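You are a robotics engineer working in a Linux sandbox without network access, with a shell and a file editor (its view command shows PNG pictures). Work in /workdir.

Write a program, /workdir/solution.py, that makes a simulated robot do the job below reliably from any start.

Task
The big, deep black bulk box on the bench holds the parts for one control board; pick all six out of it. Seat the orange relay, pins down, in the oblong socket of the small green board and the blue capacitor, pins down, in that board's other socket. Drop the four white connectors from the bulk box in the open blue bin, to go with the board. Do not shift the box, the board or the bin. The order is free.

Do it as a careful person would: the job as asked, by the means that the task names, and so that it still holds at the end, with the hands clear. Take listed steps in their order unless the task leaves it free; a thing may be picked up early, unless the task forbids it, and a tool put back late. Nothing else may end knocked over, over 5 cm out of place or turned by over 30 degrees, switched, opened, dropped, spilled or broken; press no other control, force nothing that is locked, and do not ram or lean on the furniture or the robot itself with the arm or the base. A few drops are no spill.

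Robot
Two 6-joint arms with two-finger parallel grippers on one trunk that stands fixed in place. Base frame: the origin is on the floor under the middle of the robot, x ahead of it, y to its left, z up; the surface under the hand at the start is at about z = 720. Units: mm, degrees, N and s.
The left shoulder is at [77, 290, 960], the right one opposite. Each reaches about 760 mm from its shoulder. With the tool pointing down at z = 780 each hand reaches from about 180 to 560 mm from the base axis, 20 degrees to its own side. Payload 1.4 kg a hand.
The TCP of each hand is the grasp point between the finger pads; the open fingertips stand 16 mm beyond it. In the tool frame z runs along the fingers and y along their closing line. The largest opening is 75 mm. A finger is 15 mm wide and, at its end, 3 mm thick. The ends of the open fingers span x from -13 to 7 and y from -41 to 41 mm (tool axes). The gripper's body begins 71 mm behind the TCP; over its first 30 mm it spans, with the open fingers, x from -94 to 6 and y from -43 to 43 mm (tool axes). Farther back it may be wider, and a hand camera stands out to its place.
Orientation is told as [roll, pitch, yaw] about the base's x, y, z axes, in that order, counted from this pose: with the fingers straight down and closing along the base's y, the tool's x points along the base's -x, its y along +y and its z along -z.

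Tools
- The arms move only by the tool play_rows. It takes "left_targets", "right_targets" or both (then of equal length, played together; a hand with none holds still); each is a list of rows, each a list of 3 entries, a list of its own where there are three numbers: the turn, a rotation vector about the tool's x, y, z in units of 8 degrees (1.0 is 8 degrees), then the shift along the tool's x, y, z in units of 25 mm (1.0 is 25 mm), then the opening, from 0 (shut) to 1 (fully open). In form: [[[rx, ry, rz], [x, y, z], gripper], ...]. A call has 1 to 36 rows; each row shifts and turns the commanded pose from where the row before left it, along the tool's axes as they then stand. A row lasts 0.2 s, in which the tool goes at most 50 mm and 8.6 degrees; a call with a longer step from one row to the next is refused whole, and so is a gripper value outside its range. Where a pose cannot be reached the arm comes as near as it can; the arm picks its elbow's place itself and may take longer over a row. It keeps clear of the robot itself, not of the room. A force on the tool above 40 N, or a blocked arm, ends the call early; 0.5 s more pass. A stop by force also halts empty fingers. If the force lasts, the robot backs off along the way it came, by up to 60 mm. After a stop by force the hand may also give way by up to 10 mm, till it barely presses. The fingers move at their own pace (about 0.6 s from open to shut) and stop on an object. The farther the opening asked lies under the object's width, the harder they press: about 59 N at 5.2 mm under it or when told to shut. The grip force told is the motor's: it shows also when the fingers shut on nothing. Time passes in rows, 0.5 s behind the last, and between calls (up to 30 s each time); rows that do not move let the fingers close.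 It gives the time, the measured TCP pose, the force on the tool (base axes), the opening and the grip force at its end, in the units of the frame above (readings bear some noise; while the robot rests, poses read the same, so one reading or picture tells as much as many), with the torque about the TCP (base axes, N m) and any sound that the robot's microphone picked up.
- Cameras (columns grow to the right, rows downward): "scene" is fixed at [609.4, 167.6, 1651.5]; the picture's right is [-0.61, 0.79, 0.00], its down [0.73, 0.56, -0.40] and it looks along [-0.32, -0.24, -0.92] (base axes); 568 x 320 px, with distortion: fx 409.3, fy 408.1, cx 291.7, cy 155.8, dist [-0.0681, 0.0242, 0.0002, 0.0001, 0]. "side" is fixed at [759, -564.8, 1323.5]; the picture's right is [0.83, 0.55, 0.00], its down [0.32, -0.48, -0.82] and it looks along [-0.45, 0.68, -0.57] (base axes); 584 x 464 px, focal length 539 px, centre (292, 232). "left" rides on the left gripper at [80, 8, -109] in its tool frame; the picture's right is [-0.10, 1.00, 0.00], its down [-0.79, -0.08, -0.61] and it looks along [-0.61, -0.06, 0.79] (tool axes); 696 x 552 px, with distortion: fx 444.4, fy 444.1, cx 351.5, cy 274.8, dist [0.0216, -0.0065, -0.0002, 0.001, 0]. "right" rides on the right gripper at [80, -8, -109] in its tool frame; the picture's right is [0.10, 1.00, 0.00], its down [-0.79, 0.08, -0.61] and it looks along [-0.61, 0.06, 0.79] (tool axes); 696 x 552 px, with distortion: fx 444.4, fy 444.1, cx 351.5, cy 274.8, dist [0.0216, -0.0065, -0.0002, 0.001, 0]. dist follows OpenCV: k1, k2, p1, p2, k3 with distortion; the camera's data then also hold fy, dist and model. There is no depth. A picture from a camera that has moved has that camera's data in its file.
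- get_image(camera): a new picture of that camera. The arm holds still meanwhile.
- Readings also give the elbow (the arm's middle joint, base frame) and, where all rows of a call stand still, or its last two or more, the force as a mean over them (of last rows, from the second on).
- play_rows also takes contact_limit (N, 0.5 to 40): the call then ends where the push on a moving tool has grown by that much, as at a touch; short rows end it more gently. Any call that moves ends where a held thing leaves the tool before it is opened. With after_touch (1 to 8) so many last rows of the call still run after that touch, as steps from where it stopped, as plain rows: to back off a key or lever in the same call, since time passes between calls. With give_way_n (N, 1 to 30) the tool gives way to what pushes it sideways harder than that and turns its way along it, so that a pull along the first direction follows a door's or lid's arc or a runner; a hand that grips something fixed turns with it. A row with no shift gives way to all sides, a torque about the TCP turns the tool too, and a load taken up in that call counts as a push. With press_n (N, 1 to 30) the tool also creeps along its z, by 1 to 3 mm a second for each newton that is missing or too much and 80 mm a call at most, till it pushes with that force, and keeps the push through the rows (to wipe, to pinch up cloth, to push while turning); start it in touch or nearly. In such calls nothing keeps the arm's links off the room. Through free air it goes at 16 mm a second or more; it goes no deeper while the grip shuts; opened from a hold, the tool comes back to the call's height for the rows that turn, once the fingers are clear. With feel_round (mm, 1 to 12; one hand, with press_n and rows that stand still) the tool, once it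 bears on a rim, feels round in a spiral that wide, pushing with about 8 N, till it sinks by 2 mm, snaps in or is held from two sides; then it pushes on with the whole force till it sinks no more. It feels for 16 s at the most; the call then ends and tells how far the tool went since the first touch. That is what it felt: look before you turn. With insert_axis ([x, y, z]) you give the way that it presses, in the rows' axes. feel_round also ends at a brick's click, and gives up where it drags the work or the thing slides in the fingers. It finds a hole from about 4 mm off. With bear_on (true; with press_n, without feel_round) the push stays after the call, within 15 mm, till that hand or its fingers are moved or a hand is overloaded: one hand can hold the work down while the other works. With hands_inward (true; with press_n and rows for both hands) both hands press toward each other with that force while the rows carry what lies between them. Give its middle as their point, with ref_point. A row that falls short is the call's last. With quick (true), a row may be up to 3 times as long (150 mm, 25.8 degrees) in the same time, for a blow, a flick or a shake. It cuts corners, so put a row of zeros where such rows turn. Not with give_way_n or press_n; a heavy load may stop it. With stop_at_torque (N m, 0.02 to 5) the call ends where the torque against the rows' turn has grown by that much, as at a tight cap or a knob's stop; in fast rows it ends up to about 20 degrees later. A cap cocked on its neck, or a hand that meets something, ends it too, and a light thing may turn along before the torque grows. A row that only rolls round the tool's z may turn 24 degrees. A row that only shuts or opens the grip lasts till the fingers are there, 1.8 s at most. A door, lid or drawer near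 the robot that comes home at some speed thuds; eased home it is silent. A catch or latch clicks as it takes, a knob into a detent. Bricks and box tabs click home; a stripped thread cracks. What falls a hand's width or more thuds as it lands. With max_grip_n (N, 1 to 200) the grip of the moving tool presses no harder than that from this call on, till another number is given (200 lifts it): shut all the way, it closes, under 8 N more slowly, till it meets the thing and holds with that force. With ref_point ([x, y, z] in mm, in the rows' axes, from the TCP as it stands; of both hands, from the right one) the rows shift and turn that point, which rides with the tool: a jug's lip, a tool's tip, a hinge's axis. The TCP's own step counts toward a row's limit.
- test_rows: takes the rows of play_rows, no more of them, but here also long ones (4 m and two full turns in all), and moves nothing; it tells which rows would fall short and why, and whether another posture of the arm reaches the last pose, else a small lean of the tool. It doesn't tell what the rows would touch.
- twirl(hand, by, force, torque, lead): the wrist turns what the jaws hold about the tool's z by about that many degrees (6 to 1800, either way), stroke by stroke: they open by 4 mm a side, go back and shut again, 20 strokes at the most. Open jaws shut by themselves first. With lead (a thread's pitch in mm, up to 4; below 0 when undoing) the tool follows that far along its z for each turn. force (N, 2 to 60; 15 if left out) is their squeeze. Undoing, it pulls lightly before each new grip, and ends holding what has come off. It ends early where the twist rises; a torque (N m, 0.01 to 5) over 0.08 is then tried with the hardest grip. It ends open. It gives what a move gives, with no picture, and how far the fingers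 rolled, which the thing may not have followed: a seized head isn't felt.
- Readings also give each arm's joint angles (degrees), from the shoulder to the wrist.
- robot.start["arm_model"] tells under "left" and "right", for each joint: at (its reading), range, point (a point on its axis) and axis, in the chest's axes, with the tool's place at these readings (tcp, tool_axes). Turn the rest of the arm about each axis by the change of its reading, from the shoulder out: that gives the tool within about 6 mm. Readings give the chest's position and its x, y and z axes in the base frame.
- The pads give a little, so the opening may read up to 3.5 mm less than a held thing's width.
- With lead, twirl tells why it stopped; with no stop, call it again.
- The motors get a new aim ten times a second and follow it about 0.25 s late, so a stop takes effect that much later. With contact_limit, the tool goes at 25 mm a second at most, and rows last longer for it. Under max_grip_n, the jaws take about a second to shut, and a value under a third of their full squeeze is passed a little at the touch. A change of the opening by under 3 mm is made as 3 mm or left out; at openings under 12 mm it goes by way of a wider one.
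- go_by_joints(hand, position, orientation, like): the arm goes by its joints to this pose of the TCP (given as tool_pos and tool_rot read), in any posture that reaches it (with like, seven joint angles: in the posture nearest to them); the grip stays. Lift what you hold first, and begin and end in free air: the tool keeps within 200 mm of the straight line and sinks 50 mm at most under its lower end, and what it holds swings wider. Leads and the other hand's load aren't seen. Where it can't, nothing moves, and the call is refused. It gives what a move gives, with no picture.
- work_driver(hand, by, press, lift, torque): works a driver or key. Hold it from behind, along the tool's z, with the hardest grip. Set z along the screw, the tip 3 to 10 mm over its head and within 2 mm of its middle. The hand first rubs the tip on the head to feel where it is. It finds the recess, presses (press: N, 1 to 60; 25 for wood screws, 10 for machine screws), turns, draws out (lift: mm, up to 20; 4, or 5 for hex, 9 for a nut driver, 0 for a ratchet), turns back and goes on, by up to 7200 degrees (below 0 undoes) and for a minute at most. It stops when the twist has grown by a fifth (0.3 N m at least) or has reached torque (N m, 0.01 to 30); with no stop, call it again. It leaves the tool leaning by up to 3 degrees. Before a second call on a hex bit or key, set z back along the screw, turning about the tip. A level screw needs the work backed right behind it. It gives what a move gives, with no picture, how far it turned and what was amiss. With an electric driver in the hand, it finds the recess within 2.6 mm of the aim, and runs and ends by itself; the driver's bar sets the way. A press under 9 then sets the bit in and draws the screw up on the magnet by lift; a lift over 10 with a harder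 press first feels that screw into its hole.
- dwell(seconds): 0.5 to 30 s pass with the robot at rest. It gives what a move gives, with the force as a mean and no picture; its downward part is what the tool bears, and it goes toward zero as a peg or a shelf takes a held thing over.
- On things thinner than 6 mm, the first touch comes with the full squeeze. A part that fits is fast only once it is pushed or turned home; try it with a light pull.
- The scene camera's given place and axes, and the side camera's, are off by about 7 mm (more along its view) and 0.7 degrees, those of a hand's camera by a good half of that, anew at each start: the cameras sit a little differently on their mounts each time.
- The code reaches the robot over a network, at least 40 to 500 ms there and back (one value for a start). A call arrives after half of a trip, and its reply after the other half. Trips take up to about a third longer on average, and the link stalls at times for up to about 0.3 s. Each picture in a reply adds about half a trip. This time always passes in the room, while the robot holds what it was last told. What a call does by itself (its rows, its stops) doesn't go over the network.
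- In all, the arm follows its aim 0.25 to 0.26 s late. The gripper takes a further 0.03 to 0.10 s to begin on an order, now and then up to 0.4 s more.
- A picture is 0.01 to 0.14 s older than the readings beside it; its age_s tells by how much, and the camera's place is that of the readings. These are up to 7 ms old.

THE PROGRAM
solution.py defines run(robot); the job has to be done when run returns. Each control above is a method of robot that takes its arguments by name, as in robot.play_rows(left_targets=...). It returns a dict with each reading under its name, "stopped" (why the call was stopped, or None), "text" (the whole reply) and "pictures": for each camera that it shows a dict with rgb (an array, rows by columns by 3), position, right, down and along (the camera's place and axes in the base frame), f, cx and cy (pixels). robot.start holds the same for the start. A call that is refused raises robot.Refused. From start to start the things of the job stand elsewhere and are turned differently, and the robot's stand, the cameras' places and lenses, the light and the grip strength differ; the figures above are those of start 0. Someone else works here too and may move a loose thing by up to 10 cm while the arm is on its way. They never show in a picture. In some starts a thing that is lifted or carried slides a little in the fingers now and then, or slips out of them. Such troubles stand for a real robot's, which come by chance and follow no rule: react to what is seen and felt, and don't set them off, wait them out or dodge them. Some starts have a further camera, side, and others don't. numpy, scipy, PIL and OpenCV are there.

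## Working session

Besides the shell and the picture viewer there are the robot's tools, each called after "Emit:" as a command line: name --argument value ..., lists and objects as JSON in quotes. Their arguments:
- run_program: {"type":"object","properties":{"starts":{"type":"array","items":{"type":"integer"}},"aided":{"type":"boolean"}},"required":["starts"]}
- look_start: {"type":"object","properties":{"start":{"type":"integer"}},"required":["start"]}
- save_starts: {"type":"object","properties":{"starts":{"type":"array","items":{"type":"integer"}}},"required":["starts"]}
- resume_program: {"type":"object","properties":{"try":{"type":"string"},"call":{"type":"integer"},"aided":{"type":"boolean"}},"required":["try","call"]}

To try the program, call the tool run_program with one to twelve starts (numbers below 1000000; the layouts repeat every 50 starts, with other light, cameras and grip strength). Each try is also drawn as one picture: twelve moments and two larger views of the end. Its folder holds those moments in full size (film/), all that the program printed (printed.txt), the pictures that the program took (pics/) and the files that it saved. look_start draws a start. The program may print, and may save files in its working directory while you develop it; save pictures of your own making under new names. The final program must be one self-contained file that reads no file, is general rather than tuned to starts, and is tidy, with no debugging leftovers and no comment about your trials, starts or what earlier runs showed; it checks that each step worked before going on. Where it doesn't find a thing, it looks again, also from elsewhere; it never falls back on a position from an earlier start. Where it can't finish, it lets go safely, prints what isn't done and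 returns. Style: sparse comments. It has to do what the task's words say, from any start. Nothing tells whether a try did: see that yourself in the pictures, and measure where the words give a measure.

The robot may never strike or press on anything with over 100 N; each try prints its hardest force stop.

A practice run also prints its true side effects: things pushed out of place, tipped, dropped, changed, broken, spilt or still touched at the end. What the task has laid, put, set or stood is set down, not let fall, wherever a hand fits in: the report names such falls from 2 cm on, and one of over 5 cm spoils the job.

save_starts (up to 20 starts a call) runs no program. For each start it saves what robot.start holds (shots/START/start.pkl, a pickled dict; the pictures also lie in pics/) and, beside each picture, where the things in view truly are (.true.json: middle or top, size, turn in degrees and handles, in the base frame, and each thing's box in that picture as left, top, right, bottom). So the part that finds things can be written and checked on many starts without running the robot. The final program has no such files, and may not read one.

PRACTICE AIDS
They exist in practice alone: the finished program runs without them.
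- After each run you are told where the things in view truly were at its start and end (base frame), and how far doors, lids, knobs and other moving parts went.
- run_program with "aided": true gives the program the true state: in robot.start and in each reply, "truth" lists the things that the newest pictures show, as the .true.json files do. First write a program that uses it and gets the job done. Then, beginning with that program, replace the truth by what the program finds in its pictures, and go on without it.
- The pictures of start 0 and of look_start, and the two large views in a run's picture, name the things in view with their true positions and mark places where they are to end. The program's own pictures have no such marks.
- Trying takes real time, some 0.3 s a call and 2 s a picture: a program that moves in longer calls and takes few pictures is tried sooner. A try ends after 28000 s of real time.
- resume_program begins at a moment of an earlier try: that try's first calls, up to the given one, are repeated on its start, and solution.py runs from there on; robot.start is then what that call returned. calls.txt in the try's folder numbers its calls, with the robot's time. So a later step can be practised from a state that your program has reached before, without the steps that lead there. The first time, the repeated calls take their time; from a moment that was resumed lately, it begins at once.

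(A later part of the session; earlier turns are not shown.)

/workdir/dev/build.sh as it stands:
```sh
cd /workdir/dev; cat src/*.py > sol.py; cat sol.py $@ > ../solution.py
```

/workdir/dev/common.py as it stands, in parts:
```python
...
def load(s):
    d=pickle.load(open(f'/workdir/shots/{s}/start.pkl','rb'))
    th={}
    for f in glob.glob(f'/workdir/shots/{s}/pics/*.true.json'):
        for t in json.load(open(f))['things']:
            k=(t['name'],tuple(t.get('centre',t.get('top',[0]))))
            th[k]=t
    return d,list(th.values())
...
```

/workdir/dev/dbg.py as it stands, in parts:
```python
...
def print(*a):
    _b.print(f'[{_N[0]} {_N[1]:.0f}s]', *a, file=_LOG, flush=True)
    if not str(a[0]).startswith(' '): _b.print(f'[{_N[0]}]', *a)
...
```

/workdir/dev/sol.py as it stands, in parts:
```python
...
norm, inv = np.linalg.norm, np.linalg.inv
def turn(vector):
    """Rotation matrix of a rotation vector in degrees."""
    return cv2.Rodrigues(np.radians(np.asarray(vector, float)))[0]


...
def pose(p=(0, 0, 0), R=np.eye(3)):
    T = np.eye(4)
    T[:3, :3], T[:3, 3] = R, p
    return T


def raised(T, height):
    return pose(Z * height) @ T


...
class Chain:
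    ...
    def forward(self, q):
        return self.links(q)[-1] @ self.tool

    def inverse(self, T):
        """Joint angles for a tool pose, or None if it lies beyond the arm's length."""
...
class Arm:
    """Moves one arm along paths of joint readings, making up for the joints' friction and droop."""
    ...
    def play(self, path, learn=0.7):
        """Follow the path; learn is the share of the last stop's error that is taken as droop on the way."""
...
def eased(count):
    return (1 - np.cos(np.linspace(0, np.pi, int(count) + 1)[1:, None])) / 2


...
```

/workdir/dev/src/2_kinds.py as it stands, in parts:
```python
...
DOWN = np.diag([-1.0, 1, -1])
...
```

View /tmp/a.png

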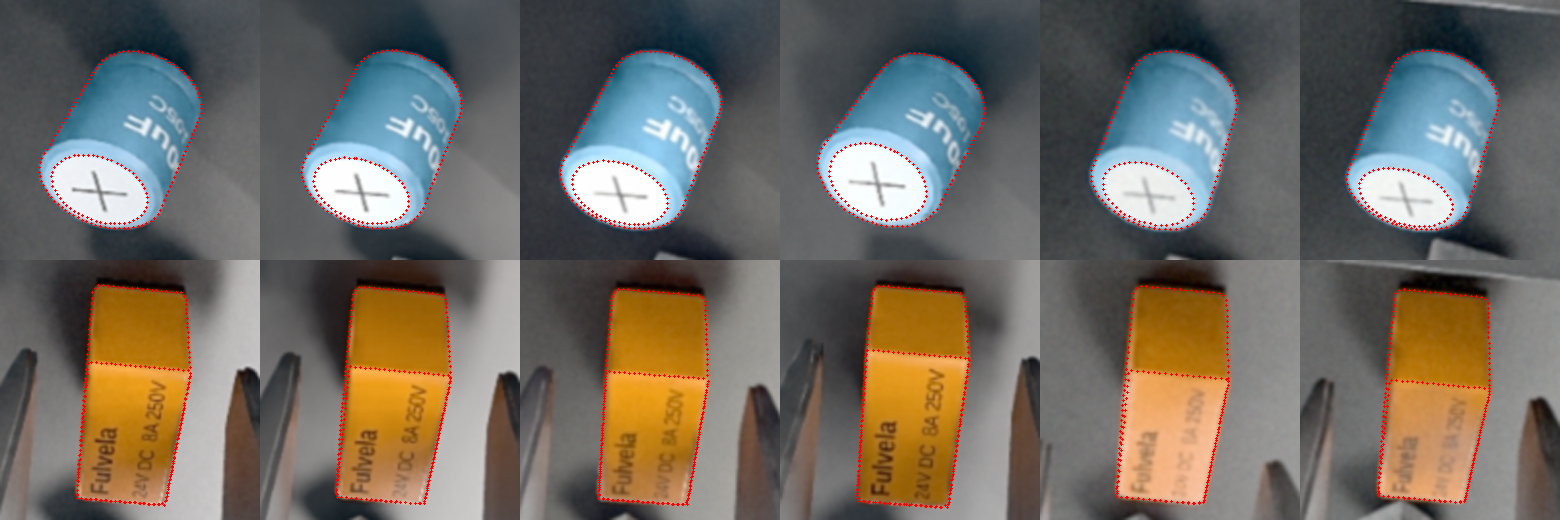

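```bash
cd /workdir/runs; for r in 009_start18 009_start2 009_start3; do echo $r; grep 'move r 9' $r/log.txt | sed 's/ F .*//; s/move r 9//' | tr -s ' ' | sed -n '3,20p'; done | head -44
```

```text
009_start18
[33 59s] err [-0.2 0.3 -1.3] dq [ 1.4 1.9 0.6 -2.4 2.9 2.6] droop [-0.0 0.0 -0.4 0.0 -0.0 -0.1]
[35 62s] err [ 1.4 0.6 1.8] dq [ 0.4 -3.4 1.0 -2.7 0.3 -1.5] droop [-0.2 -0.1 -0.4 0.1 -0.2 -0.3]
[36 65s] err [ 1.4 -0.5 0.5] dq [-1.4 -0.1 -1.3 -0.7 0.2 0.5] droop [-0.2 -0.0 -0.5 0.2 -0.2 -0.3]
[37 67s] err [-0.4 -0.2 0.4] dq [ 0.1 -1.2 1.0 0.3 -0.1 -2.0] droop [-0.1 -0.0 -0.4 0.2 -0.2 -0.3]
[42 75s] err [-0.0 -1.9 -2.9] dq [-1.8 2.7 3.9 -7.2 2.2 0.6] droop [-0.2 0.4 -0.1 -0.4 -0.1 -0.3]
[43 78s] err [-0.4 0.6 -0.4] dq [ 1.0 -1.2 3.6 -4.6 -0.5 -1.5] droop [-0.1 0.2 -0.4 0.1 -0.3 -0.4]
[45 80s] err [-0.5 -0.4 -1.6] dq [-1.6 3.4 -1.6 1.6 -3.2 -1.2] droop [-0.2 0.2 -0.5 0.2 -0.3 -0.3]
[47 83s] err [-0.3 0.6 -0.1] dq [ 1.2 -0.7 1.7 -2.2 0.4 -0.2] droop [-0.1 0.1 -0.5 0.2 -0.2 -0.3]
[49 86s] err [ 0.7 0.0 -0.2] dq [-0.6 0.6 -0.5 -1.2 -0.3 1.8] droop [-0.2 0.1 -0.6 0.3 -0.2 -0.3]
[51 89s] err [ 0.8 -0.2 0.0] dq [-0.8 -0.4 0.7 -2.5 -0.6 -2.2] droop [-0.2 0.1 -0.5 0.3 -0.2 -0.3]
[52 92s] err [ 0.4 -0.2 -0.9] dq [-0.4 2.3 -1.6 0.1 0.3 0.0] droop [-0.1 0.1 -0.5 0.4 -0.1 -0.3]
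[54 95s] err [ 0.3 0.5 0.2] dq [ 0.6 0.2 -1.1 0.7 -0.2 -1.0] droop [-0.2 0.0 -0.5 0.4 -0.2 -0.3]
[56 98s] err [-1.2 -0.6 -0.7] dq [-0.1 -0.2 2.2 -0.3 0.2 0.2] droop [-0.2 -0.0 -0.4 0.3 -0.2 -0.3]
[57 100s] err [ 1.1 -0.4 0.4] dq [-1.3 -0.7 0.2 -1.7 -0.1 1.1] droop [-0.2 -0.0 -0.5 0.3 -0.2 -0.3]
[61 108s] err [-0.1 0.6 -1.8] dq [ 0.6 1.9 1.9 -4.8 -1.8 -3.0] droop [-0.2 0.4 -0.3 -0.3 -0.4 -0.5]
[63 110s] err [-1.7 -0.5 -2.7] dq [ 0.3 2.2 4.1 -4.4 0.1 -0.5] droop [-0.3 0.2 -0.4 0.0 -0.3 -0.3]
[64 113s] err [-0.6 -0.2 -0.8] dq [-0.3 1.4 -0.2 0.8 -0.4 1.8] droop [-0.3 0.2 -0.6 0.2 -0.3 -0.3]
[66 116s] err [-0.2 -0.6 -1.1] dq [-1.2 1.0 1.6 -2.4 -1.3 -1.0] droop [-0.3 0.1 -0.5 0.1 -0.3 -0.3]
009_start2
[29 50s] err [-1.2 -0.2 -1.3] dq [-0.2 0.4 2.9 -1.8 -1.1 1.5] droop [ 0.0 -0.1 -0.4 0.2 -0.1 -0.1]
[30 52s] err [ 1.6 1.1 0.0] dq [ 0.3 1.7 -3.3 -1.0 -1.5 -2.4] droop [ 0.1 -0.1 -0.5 0.3 -0.1 -0.1]
[31 55s] err [-0.3 0.0 0.7] dq [ 0.1 -2.0 1.8 -0.3 -0.1 1.6] droop [ 0.0 -0.2 -0.4 0.3 -0.0 -0.0]
[36 62s] err [-1.3 -0.5 -3.9] dq [-0.9 3.3 4.6 -6.8 -2.2 -1.9] droop [-0.1 0.2 -0.2 -0.3 -0.2 -0.3]
[37 65s] err [ 1.2 0.6 0.9] dq [ 0.2 -0.8 -1.0 -0.9 -0.2 -1.2] droop [-0.1 -0.1 -0.5 0.2 -0.0 -0.1]
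[38 67s] err [ 0.5 -0.6 0.3] dq [-1.4 -1.6 2.2 -2.8 -1.0 -1.7] droop [-0.1 -0.0 -0.5 0.3 -0.0 -0.1]
[40 70s] err [-0.1 0.3 0.1] dq [ 0.0 0.7 -1.5 2.1 -0.5 2.4] droop [-0.1 0.1 -0.6 0.4 -0.0 -0.0]
[42 73s] err [-0.4 1.0 -1.8] dq [ 1.1 3.2 -1.0 -0.6 -1.0 1.6] droop [-0.1 0.0 -0.5 0.3 -0.1 -0.1]
[43 75s] err [ 1.6 1.1 0.8] dq [ 0.7 2.0 -6.0 3.3 -0.0 0.1] droop [-0.1 -0.1 -0.5 0.3 -0.0 -0.2]
[44 78s] err [-0.7 -0.6 0.9] dq [-0.0 -3.8 4.5 -2.2 0.7 -1.7] droop [-0.1 -0.2 -0.3 0.2 -0.0 -0.2]
[45 80s] err [ 1.1 0.5 1.7] dq [ 0.4 0.3 -5.1 5.0 0.5 -0.1] droop [-0.1 -0.0 -0.4 0.3 -0.0 -0.1]
[46 83s] err [ 0.7 0.1 0.8] dq [-0.4 -0.9 -0.5 -0.2 -0.7 -1.1] droop [-0.1 -0.0 -0.2 0.1 -0.1 -0.1]
[48 86s] err [-1.4 -0.5 -0.7] dq [-1.0 0.0 2.3 -0.2 -2.5 -1.3] droop [-0.2 0.0 -0.2 0.1 -0.1 -0.1]
[52 92s] err [-0.2 0.2 -3.9] dq [ 0.3 5.0 1.3 -6.1 -0.2 -1.0] droop [-0.2 0.2 0.0 -0.7 -0.2 -0.4]
[59 102s] err [ 0.8 -0.3 -0.9] dq [-0.8 3.3 -3.3 1.2 -0.1 -1.0] droop [-0.3 -0.0 -0.1 -0.1 -0.3 -0.2]
[67 118s] err [ 0.3 -0.7 -1.2] dq [ 0.8 6.0 -7.5 5.6 4.9 3.8] droop [-0.1 -0.1 -0.0 -0.1 0.5 0.2]
[72 124s] err [-0.6 -1.8 -2.2] dq [-1.0 -3.4 11.6 -8.8 -1.1 1.6] droop [-0.1 -0.5 1.2 -1.0 0.1 -0.2]
[78 133s] err [ 0.4 -0.6 -1.7] dq [-0.2 -3.7 11.5 -9.8 1.7 0.2] droop [-0.2 -0.5 0.8 -0.7 0.0 -0.6]
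009_start3
[29 52s] err [-2.1 -0.4 -1.1] dq [ 0.4 0.7 2.2 0.2 0.2 3.2] droop [-0.1 -0.1 -0.1 -0.0 -0.0 -0.2]
[30 54s] err [ 0.5 -0.7 -0.6] dq [-1.0 0.4 1.2 -3.2 0.7 1.2] droop [-0.1 -0.2 -0.2 -0.0 -0.0 -0.3]
[31 57s] err [ 0.5 -0.8 0.2] dq [-1.7 -1.0 1.1 -1.5 -1.0 -2.5] droop [-0.1 -0.2 -0.2 0.1 -0.0 -0.3]
[32 59s] err [-0.1 0.4 -0.8] dq [ 0.3 1.2 0.2 -1.7 -0.7 1.3] droop [-0.0 -0.1 -0.2 0.1 -0.0 -0.2]
[34 62s] err [ 0.3 -0.1 0.3] dq [ 0.1 -0.6 0.1 0.0 0.3 -2.2] droop [-0.0 -0.2 -0.2 0.1 0.0 -0.2]
```

```bash
cd /workdir/dev; cat > x1.py <<'E'


def run(robot):
    import pickle
    a = Arm(robot, 'right'); c = a.chain; out = []
    a.FRICTION = B = np.array([0.25, 0.8, 0.75, 0.5, 0.35, 0.3])
    for p, yaw, lean in (((415, -175, 800), 30, 16), ((330, -150, 800), 100, 0)):
        T = pose(p, turn(Z * yaw) @ turn(-Y * lean) @ DOWN); T = raised(T, 30)
        q = c.inverse(T); a.play(a.goal + eased(25) * (q - a.goal))
        J = (c.inverse(raised(T, -70)) - c.inverse(raised(T, -62))) / 8
        for back, n in ((2.5, 6), (2.5, 3), (1.2, 1), (1.2, 3), (2.5, 14)):
            for rep in range(9):
                b = q - 8 * J - back * B * np.sign(8 * J + .1)
                a.play([(a.goal + b) / 2, b, b, *np.linspace(b, q, n + 1)[1:]], 0); q1 = a.q; s1 = a.lead.copy()
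                mode = rep % 3
                if mode == 0: path = [q + J * 1.5, q + J * 3]
                if mode == 1: path = [q + J * 3 * np.eye(6)[1]] * 2
                if mode == 2: path = [q + J * 8]
                a.play(path, 0)
                out.append((p, back, n, mode, q, q1, a.q, s1, c.forward(q), c.forward(q1), c.forward(a.q), J))
    pickle.dump(out, open('x.pkl', 'wb'))
E
bash build.sh x1.py
```

```text
(no output)
```

Emit:
run_program --starts '[2,18]'

```text
start 2: the program ran to its end; ended at 331 s after 182 calls; force stops 0; side effects: none; picture: runs/010_start2/film.png
truly, at the start (base frame, mm): orange relay middle [360.0, 55.0, 736.0], turned -90.0 degrees; green board relay socket top [439.0, -152.0, 728.0], turned 144.0 degrees; blue capacitor middle [420.0, 55.0, 738.0], turned -90.0 degrees; green board capacitor socket top [391.0, -117.0, 728.0], turned 144.0 degrees; white connector middle [420.0, 150.0, 732.0], turned -70.0 degrees; blue parts bin middle [595.0, -40.0, 745.0], turned -90.0 degrees; white connector middle [425.0, 110.0, 732.0], turned -20.0 degrees; white connector middle [365.0, 150.0, 732.0], turned -90.0 degrees; white connector middle [360.0, 110.0, 732.0], turned -45.0 degrees; black bulk box middle [380.0, 110.0, 762.0], turned 0.0 degrees; green control board middle [418.0, -122.0, 727.0], turned 144.0 degrees; parts scale tare button middle [554.0, 235.0, 739.0], slid to -0.0 (shut 0.0, open 2.0); board brush middle [560.0, 130.0, 736.0], turned 0.0 degrees; job card middle [400.0, 450.0, 720.0], turned -90.0 degrees; flux remover spray button middle [670.0, 135.0, 862.0], slid to -0.0 (shut 0.0, open 3.0); sponge middle [580.0, -210.0, 736.0]
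truly, at the end (base frame, mm): orange relay middle [360.0, 55.0, 736.0], turned -90.0 degrees; green board relay socket top [439.0, -152.0, 728.0], turned 144.0 degrees; blue capacitor middle [420.0, 55.0, 738.0], turned -90.0 degrees; green board capacitor socket top [391.0, -117.0, 728.0], turned 144.0 degrees; white connector middle [420.0, 150.0, 732.0], turned -70.0 degrees; blue parts bin middle [595.0, -40.0, 745.0], turned -90.0 degrees; white connector middle [425.0, 110.0, 732.0], turned -20.0 degrees; white connector middle [365.0, 150.0, 732.0], turned -90.0 degrees; white connector middle [360.0, 110.0, 732.0], turned -45.0 degrees; green control board middle [418.0, -122.0, 727.0], turned 144.0 degrees; black bulk box middle [380.0, 110.0, 762.0], turned 0.0 degrees; sponge middle [580.0, -210.0, 736.0]; parts scale tare button middle [554.0, 235.0, 739.0], slid to -0.0 (shut 0.0, open 2.0); board brush middle [560.0, 130.0, 736.0], turned 0.0 degrees; job card middle [400.0, 450.0, 720.0], turned -90.0 degrees; flux remover spray button middle [670.0, 135.0, 862.0], slid to -0.0 (shut 0.0, open 3.0)
truly, parts that move: parts scale tare button slides from 0 (shut) to 2 (open) mm: -0 at the start, -0 to -0 on the way, -0 at the end; flux remover spray button slides from 0 (shut) to 3 (open) mm: -0 at the start, -0 to -0 on the way, -0 at the end

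start 18: the program ran to its end; ended at 346 s after 182 calls; force stops 0; side effects: none; picture: runs/010_start18/film.png
truly, at the start (base frame, mm): orange relay middle [410.0, 105.0, 736.0], turned -90.0 degrees; green board relay socket top [419.0, -172.0, 728.0], turned -155.0 degrees; blue capacitor middle [470.0, 105.0, 738.0], turned -90.0 degrees; green board capacitor socket top [364.0, -198.0, 728.0], turned -155.0 degrees; white connector middle [470.0, 200.0, 732.0], turned -70.0 degrees; blue parts bin middle [645.0, 10.0, 745.0], turned -90.0 degrees; white connector middle [475.0, 160.0, 732.0], turned -20.0 degrees; white connector middle [415.0, 200.0, 732.0], turned -90.0 degrees; white connector middle [410.0, 160.0, 732.0], turned -45.0 degrees; black bulk box middle [430.0, 160.0, 762.0], turned 0.0 degrees; green control board middle [382.0, -176.0, 727.0], turned -155.0 degrees; parts scale tare button middle [604.0, 285.0, 739.0], slid to -0.0 (shut 0.0, open 2.0); board brush middle [610.0, 180.0, 736.0], turned 0.0 degrees; job card middle [450.0, 500.0, 720.0], turned -90.0 degrees; flux remover spray button middle [720.0, 185.0, 862.0], slid to -0.0 (shut 0.0, open 3.0); flux remover can middle [720.0, 185.0, 785.0], turned -90.0 degrees
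truly, at the end (base frame, mm): orange relay middle [410.0, 105.0, 736.0], turned -90.0 degrees; green board relay socket top [419.0, -172.0, 728.0], turned -155.0 degrees; blue capacitor middle [470.0, 105.0, 738.0], turned -90.0 degrees; green board capacitor socket top [364.0, -198.0, 728.0], turned -155.0 degrees; white connector middle [470.0, 200.0, 732.0], turned -70.0 degrees; blue parts bin middle [645.0, 10.0, 745.0], turned -90.0 degrees; white connector middle [475.0, 160.0, 732.0], turned -20.0 degrees; white connector middle [415.0, 200.0, 732.0], turned -90.0 degrees; white connector middle [410.0, 160.0, 732.0], turned -45.0 degrees; green control board middle [382.0, -176.0, 727.0], turned -155.0 degrees; black bulk box middle [430.0, 160.0, 762.0], turned 0.0 degrees; sponge middle [630.0, -160.0, 736.0]; parts scale tare button middle [604.0, 285.0, 739.0], slid to -0.0 (shut 0.0, open 2.0); board brush middle [610.0, 180.0, 736.0], turned 0.0 degrees; job card middle [450.0, 500.0, 720.0], turned -90.0 degrees; flux remover spray button middle [720.0, 185.0, 862.0], slid to -0.0 (shut 0.0, open 3.0)
truly, parts that move: parts scale tare button slides from 0 (shut) to 2 (open) mm: -0 at the start, -0 to -0 on the way, -0 at the end; flux remover spray button slides from 0 (shut) to 3 (open) mm: -0 at the start, -0 to -0 on the way, -0 at the end
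```

```bash
cd /workdir/dev; python - <<'E'
import pickle,numpy as np,glob
np.set_printoptions(precision=2,suppress=True,sign=' ',floatmode='fixed',linewidth=200)
for f in glob.glob('../runs/010*/x.pkl'):
    O=pickle.load(open(f,'rb'))
    for p in sorted({o[0] for o in O}):
        print(f,p,'J',[o for o in O if o[0]==p][0][11])
        r=np.array([p[0]-60,p[1]+300,0.]);r/=np.linalg.norm(r);M=np.array([r,[-r[1],r[0],0],[0,0,1]])
        for v in dict.fromkeys(o[1:3] for o in O):
            S=[o for o in O if o[0]==p and o[1:3]==v][1:]
            print(' ',v,'sd',np.std([M@(o[9]-o[8])[:3,3] for o in S],0),'band',np.mean([(o[4]+o[7]-o[5])*np.sign(o[7]) for o in S],0),'sdq',np.std([o[5] for o in S],0))
        for m in range(3):
            S=[o for o in O if o[0]==p and o[3]==m];D=[M@(o[10]-o[9])[:3,3] for o in S]
            print('  mode',m,np.mean(D,0),np.std(D,0),np.mean([o[6]-o[5] for o in S],0),np.std([o[6]-o[5] for o in S],0))
E
```

```text
../runs/010_start18/x.pkl (330, -150, 800) J [ 0.00  0.16  0.04 -0.20  0.00  0.00]
  (2.5, 6) sd [ 0.64  0.64  0.36] band [ 0.01  0.69  0.57  0.48  0.53  0.09] sdq [ 0.09  0.11  0.23  0.20  0.10  0.18]
  (2.5, 3) sd [ 0.63  0.50  0.63] band [ 0.17  0.84  0.27  0.42  0.61  0.43] sdq [ 0.07  0.18  0.21  0.16  0.04  0.16]
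  (1.2, 1) sd [ 1.08  0.37  0.83] band [ 0.22  1.10  0.16  0.37  0.57  0.32] sdq [ 0.12  0.23  0.24  0.15  0.12  0.20]
  (1.2, 3) sd [ 0.41  0.30  0.20] band [ 0.24  1.10 -0.07  0.24  0.49  0.45] sdq [ 0.08  0.15  0.21  0.20  0.07  0.14]
  (2.5, 14) sd [ 0.82  0.36  0.92] band [ 0.07  1.38 -0.36  0.05  0.34  0.37] sdq [ 0.11  0.14  0.14  0.05  0.11  0.10]
  mode 0 [ 0.69  0.14 -2.91] [ 0.57  0.19  0.73] [ 0.01  0.48  0.10 -0.58  0.00  0.01] [ 0.03  0.12  0.13  0.16  0.05  0.03]
  mode 1 [-1.79 -0.32 -3.28] [ 0.32  0.22  0.38] [ 0.02  0.56  0.16 -0.13  0.07  0.08] [ 0.08  0.09  0.13  0.15  0.13  0.13]
  mode 2 [ 1.46  0.35 -8.13] [ 0.69  0.30  0.62] [ 0.03  1.29  0.34 -1.63  0.00  0.03] [ 0.05  0.09  0.17  0.13  0.04  0.06]
../runs/010_start18/x.pkl (415, -175, 800) J [ 0.00  0.15  0.04 -0.19  0.00  0.00]
  (2.5, 6) sd [ 0.77  0.33  0.63] band [ 0.22  0.50  0.38  0.42  0.19  0.23] sdq [ 0.07  0.14  0.26  0.20  0.15  0.15]
  (2.5, 3) sd [ 0.48  0.75  0.65] band [ 0.16  0.38  0.51  0.51  0.18  0.24] sdq [ 0.10  0.15  0.17  0.19  0.10  0.14]
  (1.2, 1) sd [ 0.98  0.77  1.15] band [ 0.07  0.72  0.53  0.56  0.09 -0.04] sdq [ 0.14  0.16  0.34  0.29  0.18  0.08]
  (1.2, 3) sd [ 0.75  0.41  0.89] band [-0.01  0.78  0.33  0.51  0.06  0.00] sdq [ 0.06  0.08  0.20  0.17  0.12  0.07]
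  (2.5, 14) sd [ 0.84  0.81  0.54] band [-0.37  0.81  0.11  0.50 -0.12 -0.27] sdq [ 0.14  0.19  0.25  0.15  0.08  0.17]
  mode 0 [-0.10  0.15 -2.86] [ 0.39  0.23  0.78] [ 0.02  0.40  0.13 -0.40 -0.01  0.02] [ 0.05  0.16  0.15  0.19  0.06  0.04]
  mode 1 [-1.58  0.11 -3.52] [ 0.51  0.41  0.96] [ 0.04  0.49  0.13 -0.10  0.05  0.01] [ 0.07  0.17  0.11  0.14  0.09  0.05]
  mode 2 [ 1.27  0.15 -7.95] [ 1.01  0.27  0.89] [ 0.02  1.16  0.31 -1.43  0.01  0.02] [ 0.05  0.11  0.22  0.13  0.05  0.04]
../runs/010_start2/x.pkl (330, -150, 800) J [ 0.00  0.16  0.04 -0.20  0.00  0.00]
  (2.5, 6) sd [ 0.76  0.65  0.73] band [ 0.06  0.86  0.78  0.50  0.71  0.12] sdq [ 0.12  0.15  0.24  0.17  0.16  0.13]
  (2.5, 3) sd [ 0.64  0.82  0.65] band [ 0.02  0.84  0.70  0.55  0.66  0.14] sdq [ 0.16  0.19  0.18  0.24  0.10  0.17]
  (1.2, 1) sd [ 1.04  0.56  0.95] band [-0.02  0.78  1.26  0.99  0.53  0.08] sdq [ 0.11  0.27  0.31  0.21  0.05  0.25]
  (1.2, 3) sd [ 0.58  0.54  0.78] band [-0.16  0.75  1.09  0.96  0.54 -0.07] sdq [ 0.10  0.22  0.21  0.22  0.08  0.12]
  (2.5, 14) sd [ 0.64  0.43  0.95] band [-0.19  0.84  0.97  0.72  0.54 -0.22] sdq [ 0.06  0.16  0.14  0.18  0.05  0.18]
  mode 0 [ 0.55  0.04 -2.97] [ 0.46  0.25  0.86] [-0.01  0.51  0.07 -0.52 -0.00  0.00] [ 0.05  0.14  0.12  0.19  0.05  0.07]
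  mode 1 [-1.70 -0.25 -3.74] [ 0.69  0.27  1.09] [ 0.00  0.69  0.08 -0.11  0.02  0.06] [ 0.05  0.22  0.10  0.15  0.04  0.15]
  mode 2 [ 1.27  0.45 -7.97] [ 0.70  0.41  0.71] [ 0.05  1.19  0.43 -1.65  0.01  0.06] [ 0.08  0.12  0.16  0.16  0.03  0.06]
../runs/010_start2/x.pkl (415, -175, 800) J [ 0.00  0.15  0.04 -0.19  0.00  0.00]
  (2.5, 6) sd [ 0.80  0.40  1.12] band [ 0.26  0.54  0.41  0.47  0.28  0.26] sdq [ 0.09  0.17  0.31  0.32  0.16  0.14]
  (2.5, 3) sd [ 0.99  0.48  1.01] band [ 0.22  0.42  0.52  0.55  0.36  0.08] sdq [ 0.08  0.33  0.38  0.23  0.14  0.13]
  (1.2, 1) sd [ 1.30  0.77  1.49] band [ 0.14  0.61  0.54  0.44  0.37 -0.03] sdq [ 0.11  0.36  0.35  0.32  0.11  0.18]
  (1.2, 3) sd [ 0.94  0.52  0.92] band [-0.00  0.60  0.40  0.53  0.24 -0.06] sdq [ 0.10  0.19  0.26  0.25  0.16  0.13]
  (2.5, 14) sd [ 0.78  0.75  0.74] band [-0.34  0.71  0.46  0.67  0.04 -0.37] sdq [ 0.16  0.09  0.15  0.15  0.19  0.16]
  mode 0 [ 0.02  0.38 -3.19] [ 0.56  0.40  0.88] [ 0.06  0.46  0.12 -0.44  0.02  0.04] [ 0.07  0.15  0.14  0.23  0.05  0.10]
  mode 1 [-1.21  0.09 -3.61] [ 0.58  0.36  0.83] [ 0.03  0.53  0.09 -0.15  0.04  0.03] [ 0.06  0.19  0.19  0.20  0.14  0.11]
  mode 2 [ 1.29  0.20 -7.93] [ 0.62  0.39  1.10] [ 0.05  1.22  0.20 -1.31  0.04  0.02] [ 0.07  0.18  0.17  0.20  0.13  0.07]
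```

```bash
cd /workdir/dev; ls; ls src; wc -l src/*; cat build.sh; cat src/1_geo.py src/2_kinds.py src/3_vis.py
```

```text
ba.pkl
ba.py
build.sh
common.py
dbg.py
em.py
fg.py
fr.py
geo.py
gt.py
lg.sh
old
sol.py
src
t1.py
t2.py
t3.py
t4.py
t5.py
t6.py
t7.py
t8.py
t9.py
v.py
vis0.py
wb.py
x1.py
1_geo.py
2_kinds.py
3_vis.py
4_chain.py
5_scene.py
6_arm.py
7_plan.py
8_hand.py
9_job.py
   60 src/1_geo.py
   65 src/2_kinds.py
  215 src/3_vis.py
   47 src/4_chain.py
  198 src/5_scene.py
   55 src/6_arm.py
   96 src/7_plan.py
  264 src/8_hand.py
   67 src/9_job.py
 1067 total
cd /workdir/dev; cat src/*.py > sol.py; cat sol.py $@ > ../solution.py
"""Seat the relay and the capacitor on the control board and put the connectors in the bin.

The hand cameras fit outline models of the things. A filter uses these fits to learn how each arm's
readings err, so that every grasp and insertion is steered by what the camera sees. Units: mm, degrees.
"""
import functools
import itertools

import cv2
import numpy as np
from scipy import ndimage
from scipy.spatial.transform import Rotation

X, Y, Z = np.eye(3)
norm, inv = np.linalg.norm, np.linalg.inv


def turn(vector):
    """Rotation matrix of a rotation vector in degrees."""
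    return cv2.Rodrigues(np.radians(np.asarray(vector, float)))[0]


def turn_of(R):
    return Rotation.from_matrix(R[:3, :3]).as_rotvec(degrees=True)


def pose(p=(0, 0, 0), R=np.eye(3)):
    T = np.eye(4)
    T[:3, :3], T[:3, 3] = R, p
    return T


def raised(T, height):
    return pose(Z * height) @ T


def turned(vector, about):
    return pose(about, turn(vector)) @ pose(-about)


def nudge(v):
    return pose(v[:3], turn(v[3:]))


def nudge_of(T):
    return np.r_[T[:3, 3], turn_of(T)]


def apply(T, points):
    return np.asarray(points, float) @ T[:3, :3].T + T[:3, 3]


def wrap(angle, period=360):
    return (angle + period / 2) % period - period / 2


def angle_about(axis, a, b):
    return np.degrees(np.arctan2(np.linalg.det([axis, a, b]), a @ b - (a @ axis) * (b @ axis)))


def block(size, low, high, at=(0, 0), bevel=0.0):
    a, b = size[0] / 2, size[1] / 2
    return np.array([[at[0] + i * x, at[1] + j * y, z] for z in {low, high}
                     for x, y in {(a - bevel, b), (a, b - bevel)} for i in (-1, 1) for j in (-1, 1)])


def drum(radius, low, high, at=(0, 0), sides=24):
    angles = (np.arange(sides) + 0.5) * 2 * np.pi / sides
    return np.array([[at[0] + radius * np.cos(a), at[1] + radius * np.sin(a), z] for z in {low, high} for a in angles])


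def solid(size, low, high, at=(0, 0)):
    """A cuboid as its middle and its half sizes."""
    return np.array([[*at, (low + high) / 2], [size[0] / 2, size[1] / 2, (high - low) / 2]])


def walls(size, thick):
    a, b, height = size
    return [s for side in (-0.5, 0.5) for s in (solid((thick, b), 0, height, (side * (a - thick), 0)),
                                                solid((a, thick), 0, height, (0, side * (b - thick))))]


class Kind:
    """A thing's model, with its origin under its middle.

    shapes: convex corner sets, each with weights for the fall of red, green, blue and any colour across its outline.
    """

    def __init__(self, name, size, shapes, solids=None):
        self.name, self.size, self.shapes = name, np.array(size, float), shapes
        self.small = solids is None
        self.solids = [solid(size, 0, size[2])] if self.small else solids
        self.middle, self.corners = Z * size[2] / 2, block(size, 0, size[2])


DARK, GREEN, VIOLET, CREASE = (0, -1, 0, 0), (0, 1, -1, 0), (0, -1, 1, 0), (0, 0, 0, 0.3)
WHITE, METAL, ORANGE, BLUE = (1, 0, -0.7, 0.1), (1, 0, -1, 0), (0.8, -0.2, -0.6, 0.05), (-0.4, -0.5, 1, 0.2)
RIM, BOARD_TOP, FLOOR = 6, 8, 4
RELAY_SOCKET, CAPACITOR_SOCKET = (-35, 12), (25, 12)

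RELAY = Kind("relay", (29, 15, 24), [(block((29.1, 15.15), 4.5, 24.1, bevel=0.9), ORANGE),
                                     (block((28.6, 14.6), 24, 24), CREASE)])
CAPACITOR = Kind("capacitor", (18, 18, 28), [(drum(9.13, 4.6, 28), BLUE), (drum(7.2, 28, 28), METAL)])
CONNECTOR = Kind("connector", (18, 14, 16), [(block((18, 14), 3.2, 14.8, bevel=0.4), WHITE)])
BOX = Kind("box", (240, 280, 85), [(block((243, 283), 0, 85, bevel=4), DARK)], walls((244, 284, 85), 8))
BIN = Kind("bin", (210, 150, 50), [(block((208, 148), 0, 50, bevel=5), VIOLET)], walls((210, 150, 50), 8))
BOARD = Kind("board", (130, 90, BOARD_TOP),
             [(block((130.4, 90.6), 7.7, 7.7), GREEN),
              (block((36.95, 23.1), 7.7, BOARD_TOP + RIM, RELAY_SOCKET), DARK),
              (drum(13.42, 7.7, BOARD_TOP + RIM, CAPACITOR_SOCKET, 12), DARK),
              (block((13.7, 11.4), 7.7, 10.3, (19.8, -22)), DARK),
              (block((7.6, 25.3), 7.7, 10.8, (56.8, 0)), DARK)],
             [solid((130, 90), 0, BOARD_TOP), solid((38, 24), 0, BOARD_TOP + RIM, RELAY_SOCKET),
              solid((26, 26), 0, BOARD_TOP + RIM, CAPACITOR_SOCKET)])
SOCKETS = {RELAY: pose((*RELAY_SOCKET, BOARD_TOP)), CAPACITOR: pose((*CAPACITOR_SOCKET, BOARD_TOP))}

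# The gripper in tool axes; a finger's y counts from its pad.
OPEN, EMPTY, TIP, PINCH = 75.0, 6.0, 16.0, np.array([-1.0, 0, 10])
GAP, CARRY = 17, 140  # opening beyond a part's width; height of the tool over the bench on its way
DOWN = np.diag([-1.0, 1, -1])
FINGER_EDGES = ([(6, 12.7, -25), (6, 7.7, -12.5), (6, 3.1, 13.9)],
                [(5, 0, TIP), (-4.7, 0, TIP), (-20, 0, -0.9), (-39.7, 1.5, -22.8)])
FINGER_SECTIONS = np.array([(TIP, -5, 6, 3), (-12.5, -31, 6, 8), (-27, -48, 6, 14), (-55, -48, 6, 25)])  # z, x from, to, y


def sample(image, uv):
    uv = np.clip(uv, -9999, 9999).astype(np.float32)
    if uv.ndim == 3:
        return cv2.remap(image, uv, None, cv2.INTER_LINEAR)
    return cv2.remap(image, uv[None], None, cv2.INTER_LINEAR)[0]


def fill(image, uv, value):
    return cv2.fillConvexPoly(image, cv2.convexHull(np.clip(uv, -9999, 9999).round().astype(np.int32)), value)


def told_pose(picture):
    return pose(picture["position"], turn(turn_of(np.c_[picture["right"], picture["down"], picture["along"]])))


class View:
    """A hand camera's picture, undistorted and colour-balanced on the grey gripper."""

    def __init__(self, picture):
        f = picture["f"]
        self.K = np.array([[f, 0, picture["cx"]], [0, picture.get("fy", f), picture["cy"]], [0, 0, 1]])
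        rgb = np.asarray(picture["rgb"], np.float32)
        rows, columns = rgb.shape[:2]
        lens = np.array(picture.get("dist", np.zeros(5)), float)
        maps = cv2.initUndistortRectifyMap(self.K, lens, None, self.K, (columns, rows), cv2.CV_32FC1)
        rgb = cv2.remap(rgb, *maps, cv2.INTER_CUBIC, borderMode=cv2.BORDER_REPLICATE).clip(0, 255)
        grey = rgb[int(0.78 * rows)::2, columns // 5:-columns // 5:2].reshape(-1, 3) + 4
        cast = np.median(grey / grey.mean(axis=1, keepdims=True), axis=0)
        self.rgb = cv2.GaussianBlur(rgb / (1 + (cast - 1) * (1 - (rgb / 255) ** 3)), (0, 0), 0.6)
        self.free = np.pad(np.ones((rows - 8, columns - 8), np.float32), 4)

    def project(self, points):
        return points[..., :2] / np.maximum(points[..., 2:], 1e-3) * np.diag(self.K)[:2] + self.K[:2, 2]

    def mask_gripper(self, mount, width):
        sections = [[(x, y + width / 2, z) for x in xs for y in (0, thick)] for z, *xs, thick in FINGER_SECTIONS]
        pieces = [np.array(a + b) * [1, side, 1] for a, b in zip(sections, sections[1:]) for side in (-1, 1)]
        for corners in pieces + [block((60, 300), -70, -54, (-24, 0))]:
            fill(self.free, self.project(apply(inv(mount), corners)), 0)
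        self.free = cv2.erode(self.free, np.ones((5, 5)))

    def sees(self, points, blocks=()):
        """Which points (camera axes) are in the picture and behind neither the gripper nor one of the blocks."""
        seen = sample(self.free, self.project(points)) > 0.99
        for into, half in blocks:
            rays = points[seen] @ into[:3, :3].T + 1e-9
            a, b = (-half - into[:3, 3]) / rays, (half - into[:3, 3]) / rays
            enter, leave = np.minimum(a, b).max(axis=1), np.maximum(a, b).min(axis=1)
            seen[seen] = (enter > leave) | (enter > 1) | (leave < 0)
        return seen


def find_mount(views, mount):
    """The camera's true place on the tool, from the outlines of the open fingers."""
    tensor = 0
    for view in views:
        gx, gy = (cv2.Sobel(view.rgb, -1, *d, scale=1 / 8) for d in ((1, 0), (0, 1)))
        t = np.dstack([(gx * gx).sum(2), 2 * (gx * gy).sum(2), (gy * gy).sum(2)])
        tensor = tensor + t / (t[..., :1] + t[..., 2:] + 30) ** 0.7
    lines = [np.linspace(a, b, int(norm(np.subtract(a, b)) / 2) + 2) for e in FINGER_EDGES for a, b in zip(e, e[1:])]
    ends = np.concatenate([np.stack([line[:-1], line[1:]], 1) for line in lines]) + Y * OPEN / 2
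    ends = apply(inv(mount), np.concatenate([ends, ends * [1, -1, 1]]))
    tx, ty = np.diff(views[0].project(ends), axis=1)[:, 0].T
    across = np.c_[ty * ty, -tx * ty, tx * tx] / (tx * tx + ty * ty)[:, None]
    shift = np.zeros(3)
    for span, step in ((16, 0.4), (1.5, 0.08)):
        lateral = np.arange(-span, span, step)
        grid = np.stack(np.meshgrid(np.arange(-span, span, 2.5 * step), lateral, lateral, indexing="ij")[::-1], -1)
        grid = shift + grid.reshape(len(grid), -1, 1, 3)
        scores = [(sample(tensor, views[0].project(ends.mean(axis=1) + g)) * across).sum(axis=(1, 2)) for g in grid]
        shift = grid.reshape(-1, 3)[np.argmax(scores)]
    return mount @ pose(-shift)


def outline(view, T, shapes):
    """Points along the shapes' outlines: place on the thing, outward normal in the picture, colour weights."""
    found = [np.zeros((0, 9))]
    for corners, tint in shapes:
        faces_away = np.ptp(corners[:, 2]) == 0 and apply(T, corners[0]) @ T[:3, 2] > -25
        corners = corners[apply(T, corners)[:, 2] > 30]
        if len(corners) < 3 or faces_away:
            continue
        uv = view.project(apply(T, corners))
        ring = cv2.convexHull(uv.astype(np.float32), returnPoints=False).ravel()
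        ring = np.append(ring, ring[0])
        step = np.diff(uv[ring], axis=0)
        length = norm(step, axis=1) + 1e-9
        way = np.append(0, np.cumsum(length))
        place = np.interp(np.arange(1, way[-1] - 0.1, max(2.5, way[-1] / 200)), way, np.arange(len(ring)))
        i, part = place.astype(int), (place % 1)[:, None]
        found.append(np.hstack([corners[ring[i]] * (1 - part) + corners[ring[i + 1]] * part,
                                step[i, ::-1] * [1, -1] / length[i, None], np.tile(tint, (len(i), 1))]))
    return np.split(np.concatenate(found), [3, 5], axis=1)


def edges(view, uv, normals, tints, reach):
    """Offset and strength of the best edge along each normal."""
    steps = np.arange(-reach - 1.5, reach + 1.6, 0.5)
    profile = sample(view.rgb, uv[:, None] + steps[:, None] * normals[:, None])
    fall, steps = (profile[:, :-4] + profile[:, 1:-3] - profile[:, 3:-1] - profile[:, 4:]) / 3, steps[3:-3]
    fall = (np.dstack([fall, norm(fall, axis=2)]) @ tints[:, :, None])[..., 0]
    a, b, c = fall[:, :-2], fall[:, 1:-1], fall[:, 2:]
    peak = b * (b > a) * (b >= c)
    k = np.arange(len(uv)), (peak * np.exp(-(steps / reach) ** 2 / 2)).argmax(axis=1)
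    return steps[k[1]] + np.clip((c - a)[k] / (abs(2 * b - a - c)[k] + 1e-6), -1, 1) / 4, peak[k]


class Fit:
    """The pose T (camera axes) at which a kind's outlines lie on the picture's edges.

    quality: the share of the visible outline that has an edge; seen: the share that is visible.
    """

    def __init__(self, view, kind, guess, spread, reaches, blocks=()):
        self.T, self.quality, self.seen, self.surprise = guess, 0.0, 0.0, 0.0
        prior = inv(spread)
        for reach in reaches:
            points, normals, tints = outline(view, self.T, kind.shapes)
            seen = view.sees(apply(self.T, points), blocks) if len(points) else []
            if np.sum(seen) < 12:
                return
            points, normals, tints = points[seen], normals[seen], tints[seen]
            P = apply(self.T, points)
            offset, strength = edges(view, view.project(P), normals, tints, reach)
            pull = np.c_[normals, -(normals * P[:, :2]).sum(1) / P[:, 2]] * view.K[0, 0] / P[:, 2:] @ self.T[:3, :3]
            J = np.c_[pull, np.radians(np.cross(points, pull))]
            trust = np.clip(strength / 4 - 0.5, 0, 1)
            variance = (0.15 * reach) ** 2 * max(1, len(points) / (10 * len(kind.shapes)))
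            step, moved = np.zeros(6), nudge_of(inv(guess) @ self.T)
            for scale in reach * np.array([1, 0.6, 0.4, 0.25]):
                weight = trust / (1 + ((offset - J @ step) / scale) ** 2) / variance
                self.info = J.T @ (J * weight[:, None])
                step = np.linalg.solve(self.info + prior, J.T @ (weight * offset) - prior @ moved)
            self.T = self.T @ nudge(step)
        self.moved = moved + step
        self.surprise = self.moved @ prior @ self.moved
        self.quality = np.average(trust / (1 + (offset - J @ step) ** 4), weights=tints[:, :3].any(axis=1) + 0.2)
        self.seen = seen.mean()


def bench_grid(step, z):
    return np.stack(np.meshgrid(np.arange(120, 860, step), np.arange(-480, 480, step), [z]), -1)[:, :, 0]


def likeness(view, kind):
    """How much each pixel has a thing's colour, from 0 to about 1."""
    hue, saturation, value = cv2.split(cv2.cvtColor(view.rgb, cv2.COLOR_RGB2HSV))
    if kind is BOX:
        return np.clip(2 - 3 * value / np.percentile(value[view.free > 0], 85), 0, 1)
    if kind is CONNECTOR:
        return np.clip(view.rgb.min(axis=2) / 120 * (1 - 1.5 * saturation), 0, 2)
    tone, least = {RELAY: (27, 0.25), CAPACITOR: (203, 0.3), BIN: (234, 0.1)}[kind]
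    return (np.clip((22 - abs(hue - tone)) / 8, 0, 1) * np.clip(1.3 * (saturation / least - 1), 0, 1)
            * np.clip(value / 30 - 1.3, 0, 1))


def guess_board(view, camera, bench):
    """The pose on the bench at which the board's outlines gather most edges."""
    grid, flux, best = bench_grid(2, bench), {}, []
    points = apply(inv(camera), grid + Z * BOARD_TOP)
    plan, seen = sample(view.rgb, view.project(points)), ndimage.binary_erosion(view.sees(points), iterations=2)
    for tint, grain in ((GREEN, 3), (DARK, 6)):
        gy, gx = np.gradient(cv2.GaussianBlur(plan @ np.float32(tint[:3]), (0, 0), 1))
        gain = seen / (np.hypot(gx, gy) + grain)
        flux[tint] = -np.gradient(gx * gain, axis=1) - np.gradient(gy * gain, axis=0)
    for yaw in range(0, 360, 4):
        R, stencils = turn(Z * yaw), {tint: np.zeros((85, 85), np.float32) for tint in flux}
        for corners, tint in BOARD.shapes:
            fill(stencils[tint], (corners @ R.T)[:, :2] / 2 + 42, 1)
        score = sum(cv2.filter2D(flux[tint], -1, stencils[tint], borderType=cv2.BORDER_CONSTANT) for tint in flux)
        best.append((score.max(), pose(grid.reshape(-1, 3)[score.argmax()], R)))
    return max(best, key=lambda b: b[0])[1]


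def guess_container(view, camera, kind, bench, blocks):
    """The pose on the bench at which the box's or the bin's silhouette covers most of its colour."""
    like = (2 * likeness(view, kind) - 1) * view.free
    for into, half in blocks:
        fill(like, view.project(apply(inv(into), block(2 * half, -half[2], half[2]))), 0)
    grid, coarse = bench_grid(8, bench), cv2.blur(like, (5, 5))[::4, ::4]
    plan = sample(like.clip(0), view.project(apply(inv(camera), grid + kind.middle)))
    best = pose(grid.reshape(-1, 3)[cv2.GaussianBlur(plan, (0, 0), 6).argmax()])

    def covered(T):
        return np.sum(coarse * fill(0 * coarse, view.project(apply(inv(camera) @ T, kind.corners)) / 4, 1))

    for step, angle in ((24, 15), (6, 2.5), (2, 0.7)):
        shifts = [pose((i * step, j * step, 0)) for i in range(-5, 6) for j in range(-5, 6)]
        turns = [best @ pose(R=turn(Z * i * angle)) for i in range(-6, 6)]
        best = max((shift @ T for shift in shifts for T in turns), key=covered)
    return best


def guess_small(view, camera, kind, z, blocks):
    """Places at height z with a patch of a part's colour and size, the clearest first."""
    grid = bench_grid(2, z)
    points = apply(inv(camera), grid)
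    seen = np.float32(view.sees(points, blocks))
    plan = sample(likeness(view, kind), view.project(points)) * seen
    near, around = (cv2.GaussianBlur(plan, (0, 0), s) / (cv2.GaussianBlur(seen, (0, 0), s) + 0.05) for s in (3.5, 9))
    score = (near - around) * seen
    peaks = (score == ndimage.maximum_filter(score, 9)) & (score > 0.1)
    return grid[peaks][np.argsort(-score[peaks])]


def resting_poses(kind):
    """The ways a part can rest on a level surface, with its middle over the origin; upright comes first."""
    rolls = {RELAY: (0 * X, 90 * X, 90 * Y, 180 * X), CAPACITOR: (0 * X, 90 * X, 180 * X), CONNECTOR: (0 * X, 90 * X, 90 * Y)}
    for roll in rolls[kind]:
        R = turn(roll)
        lying = abs(R[2, 2]) < 0.5
        span = 360 if lying and kind is not CONNECTOR else 1 if kind is CAPACITOR else 180
        yield [pose(Z * abs(R[2] @ kind.size) / 2, turn(Z * yaw) @ R) @ pose(-kind.middle) for yaw in range(0, span, 20)]
```

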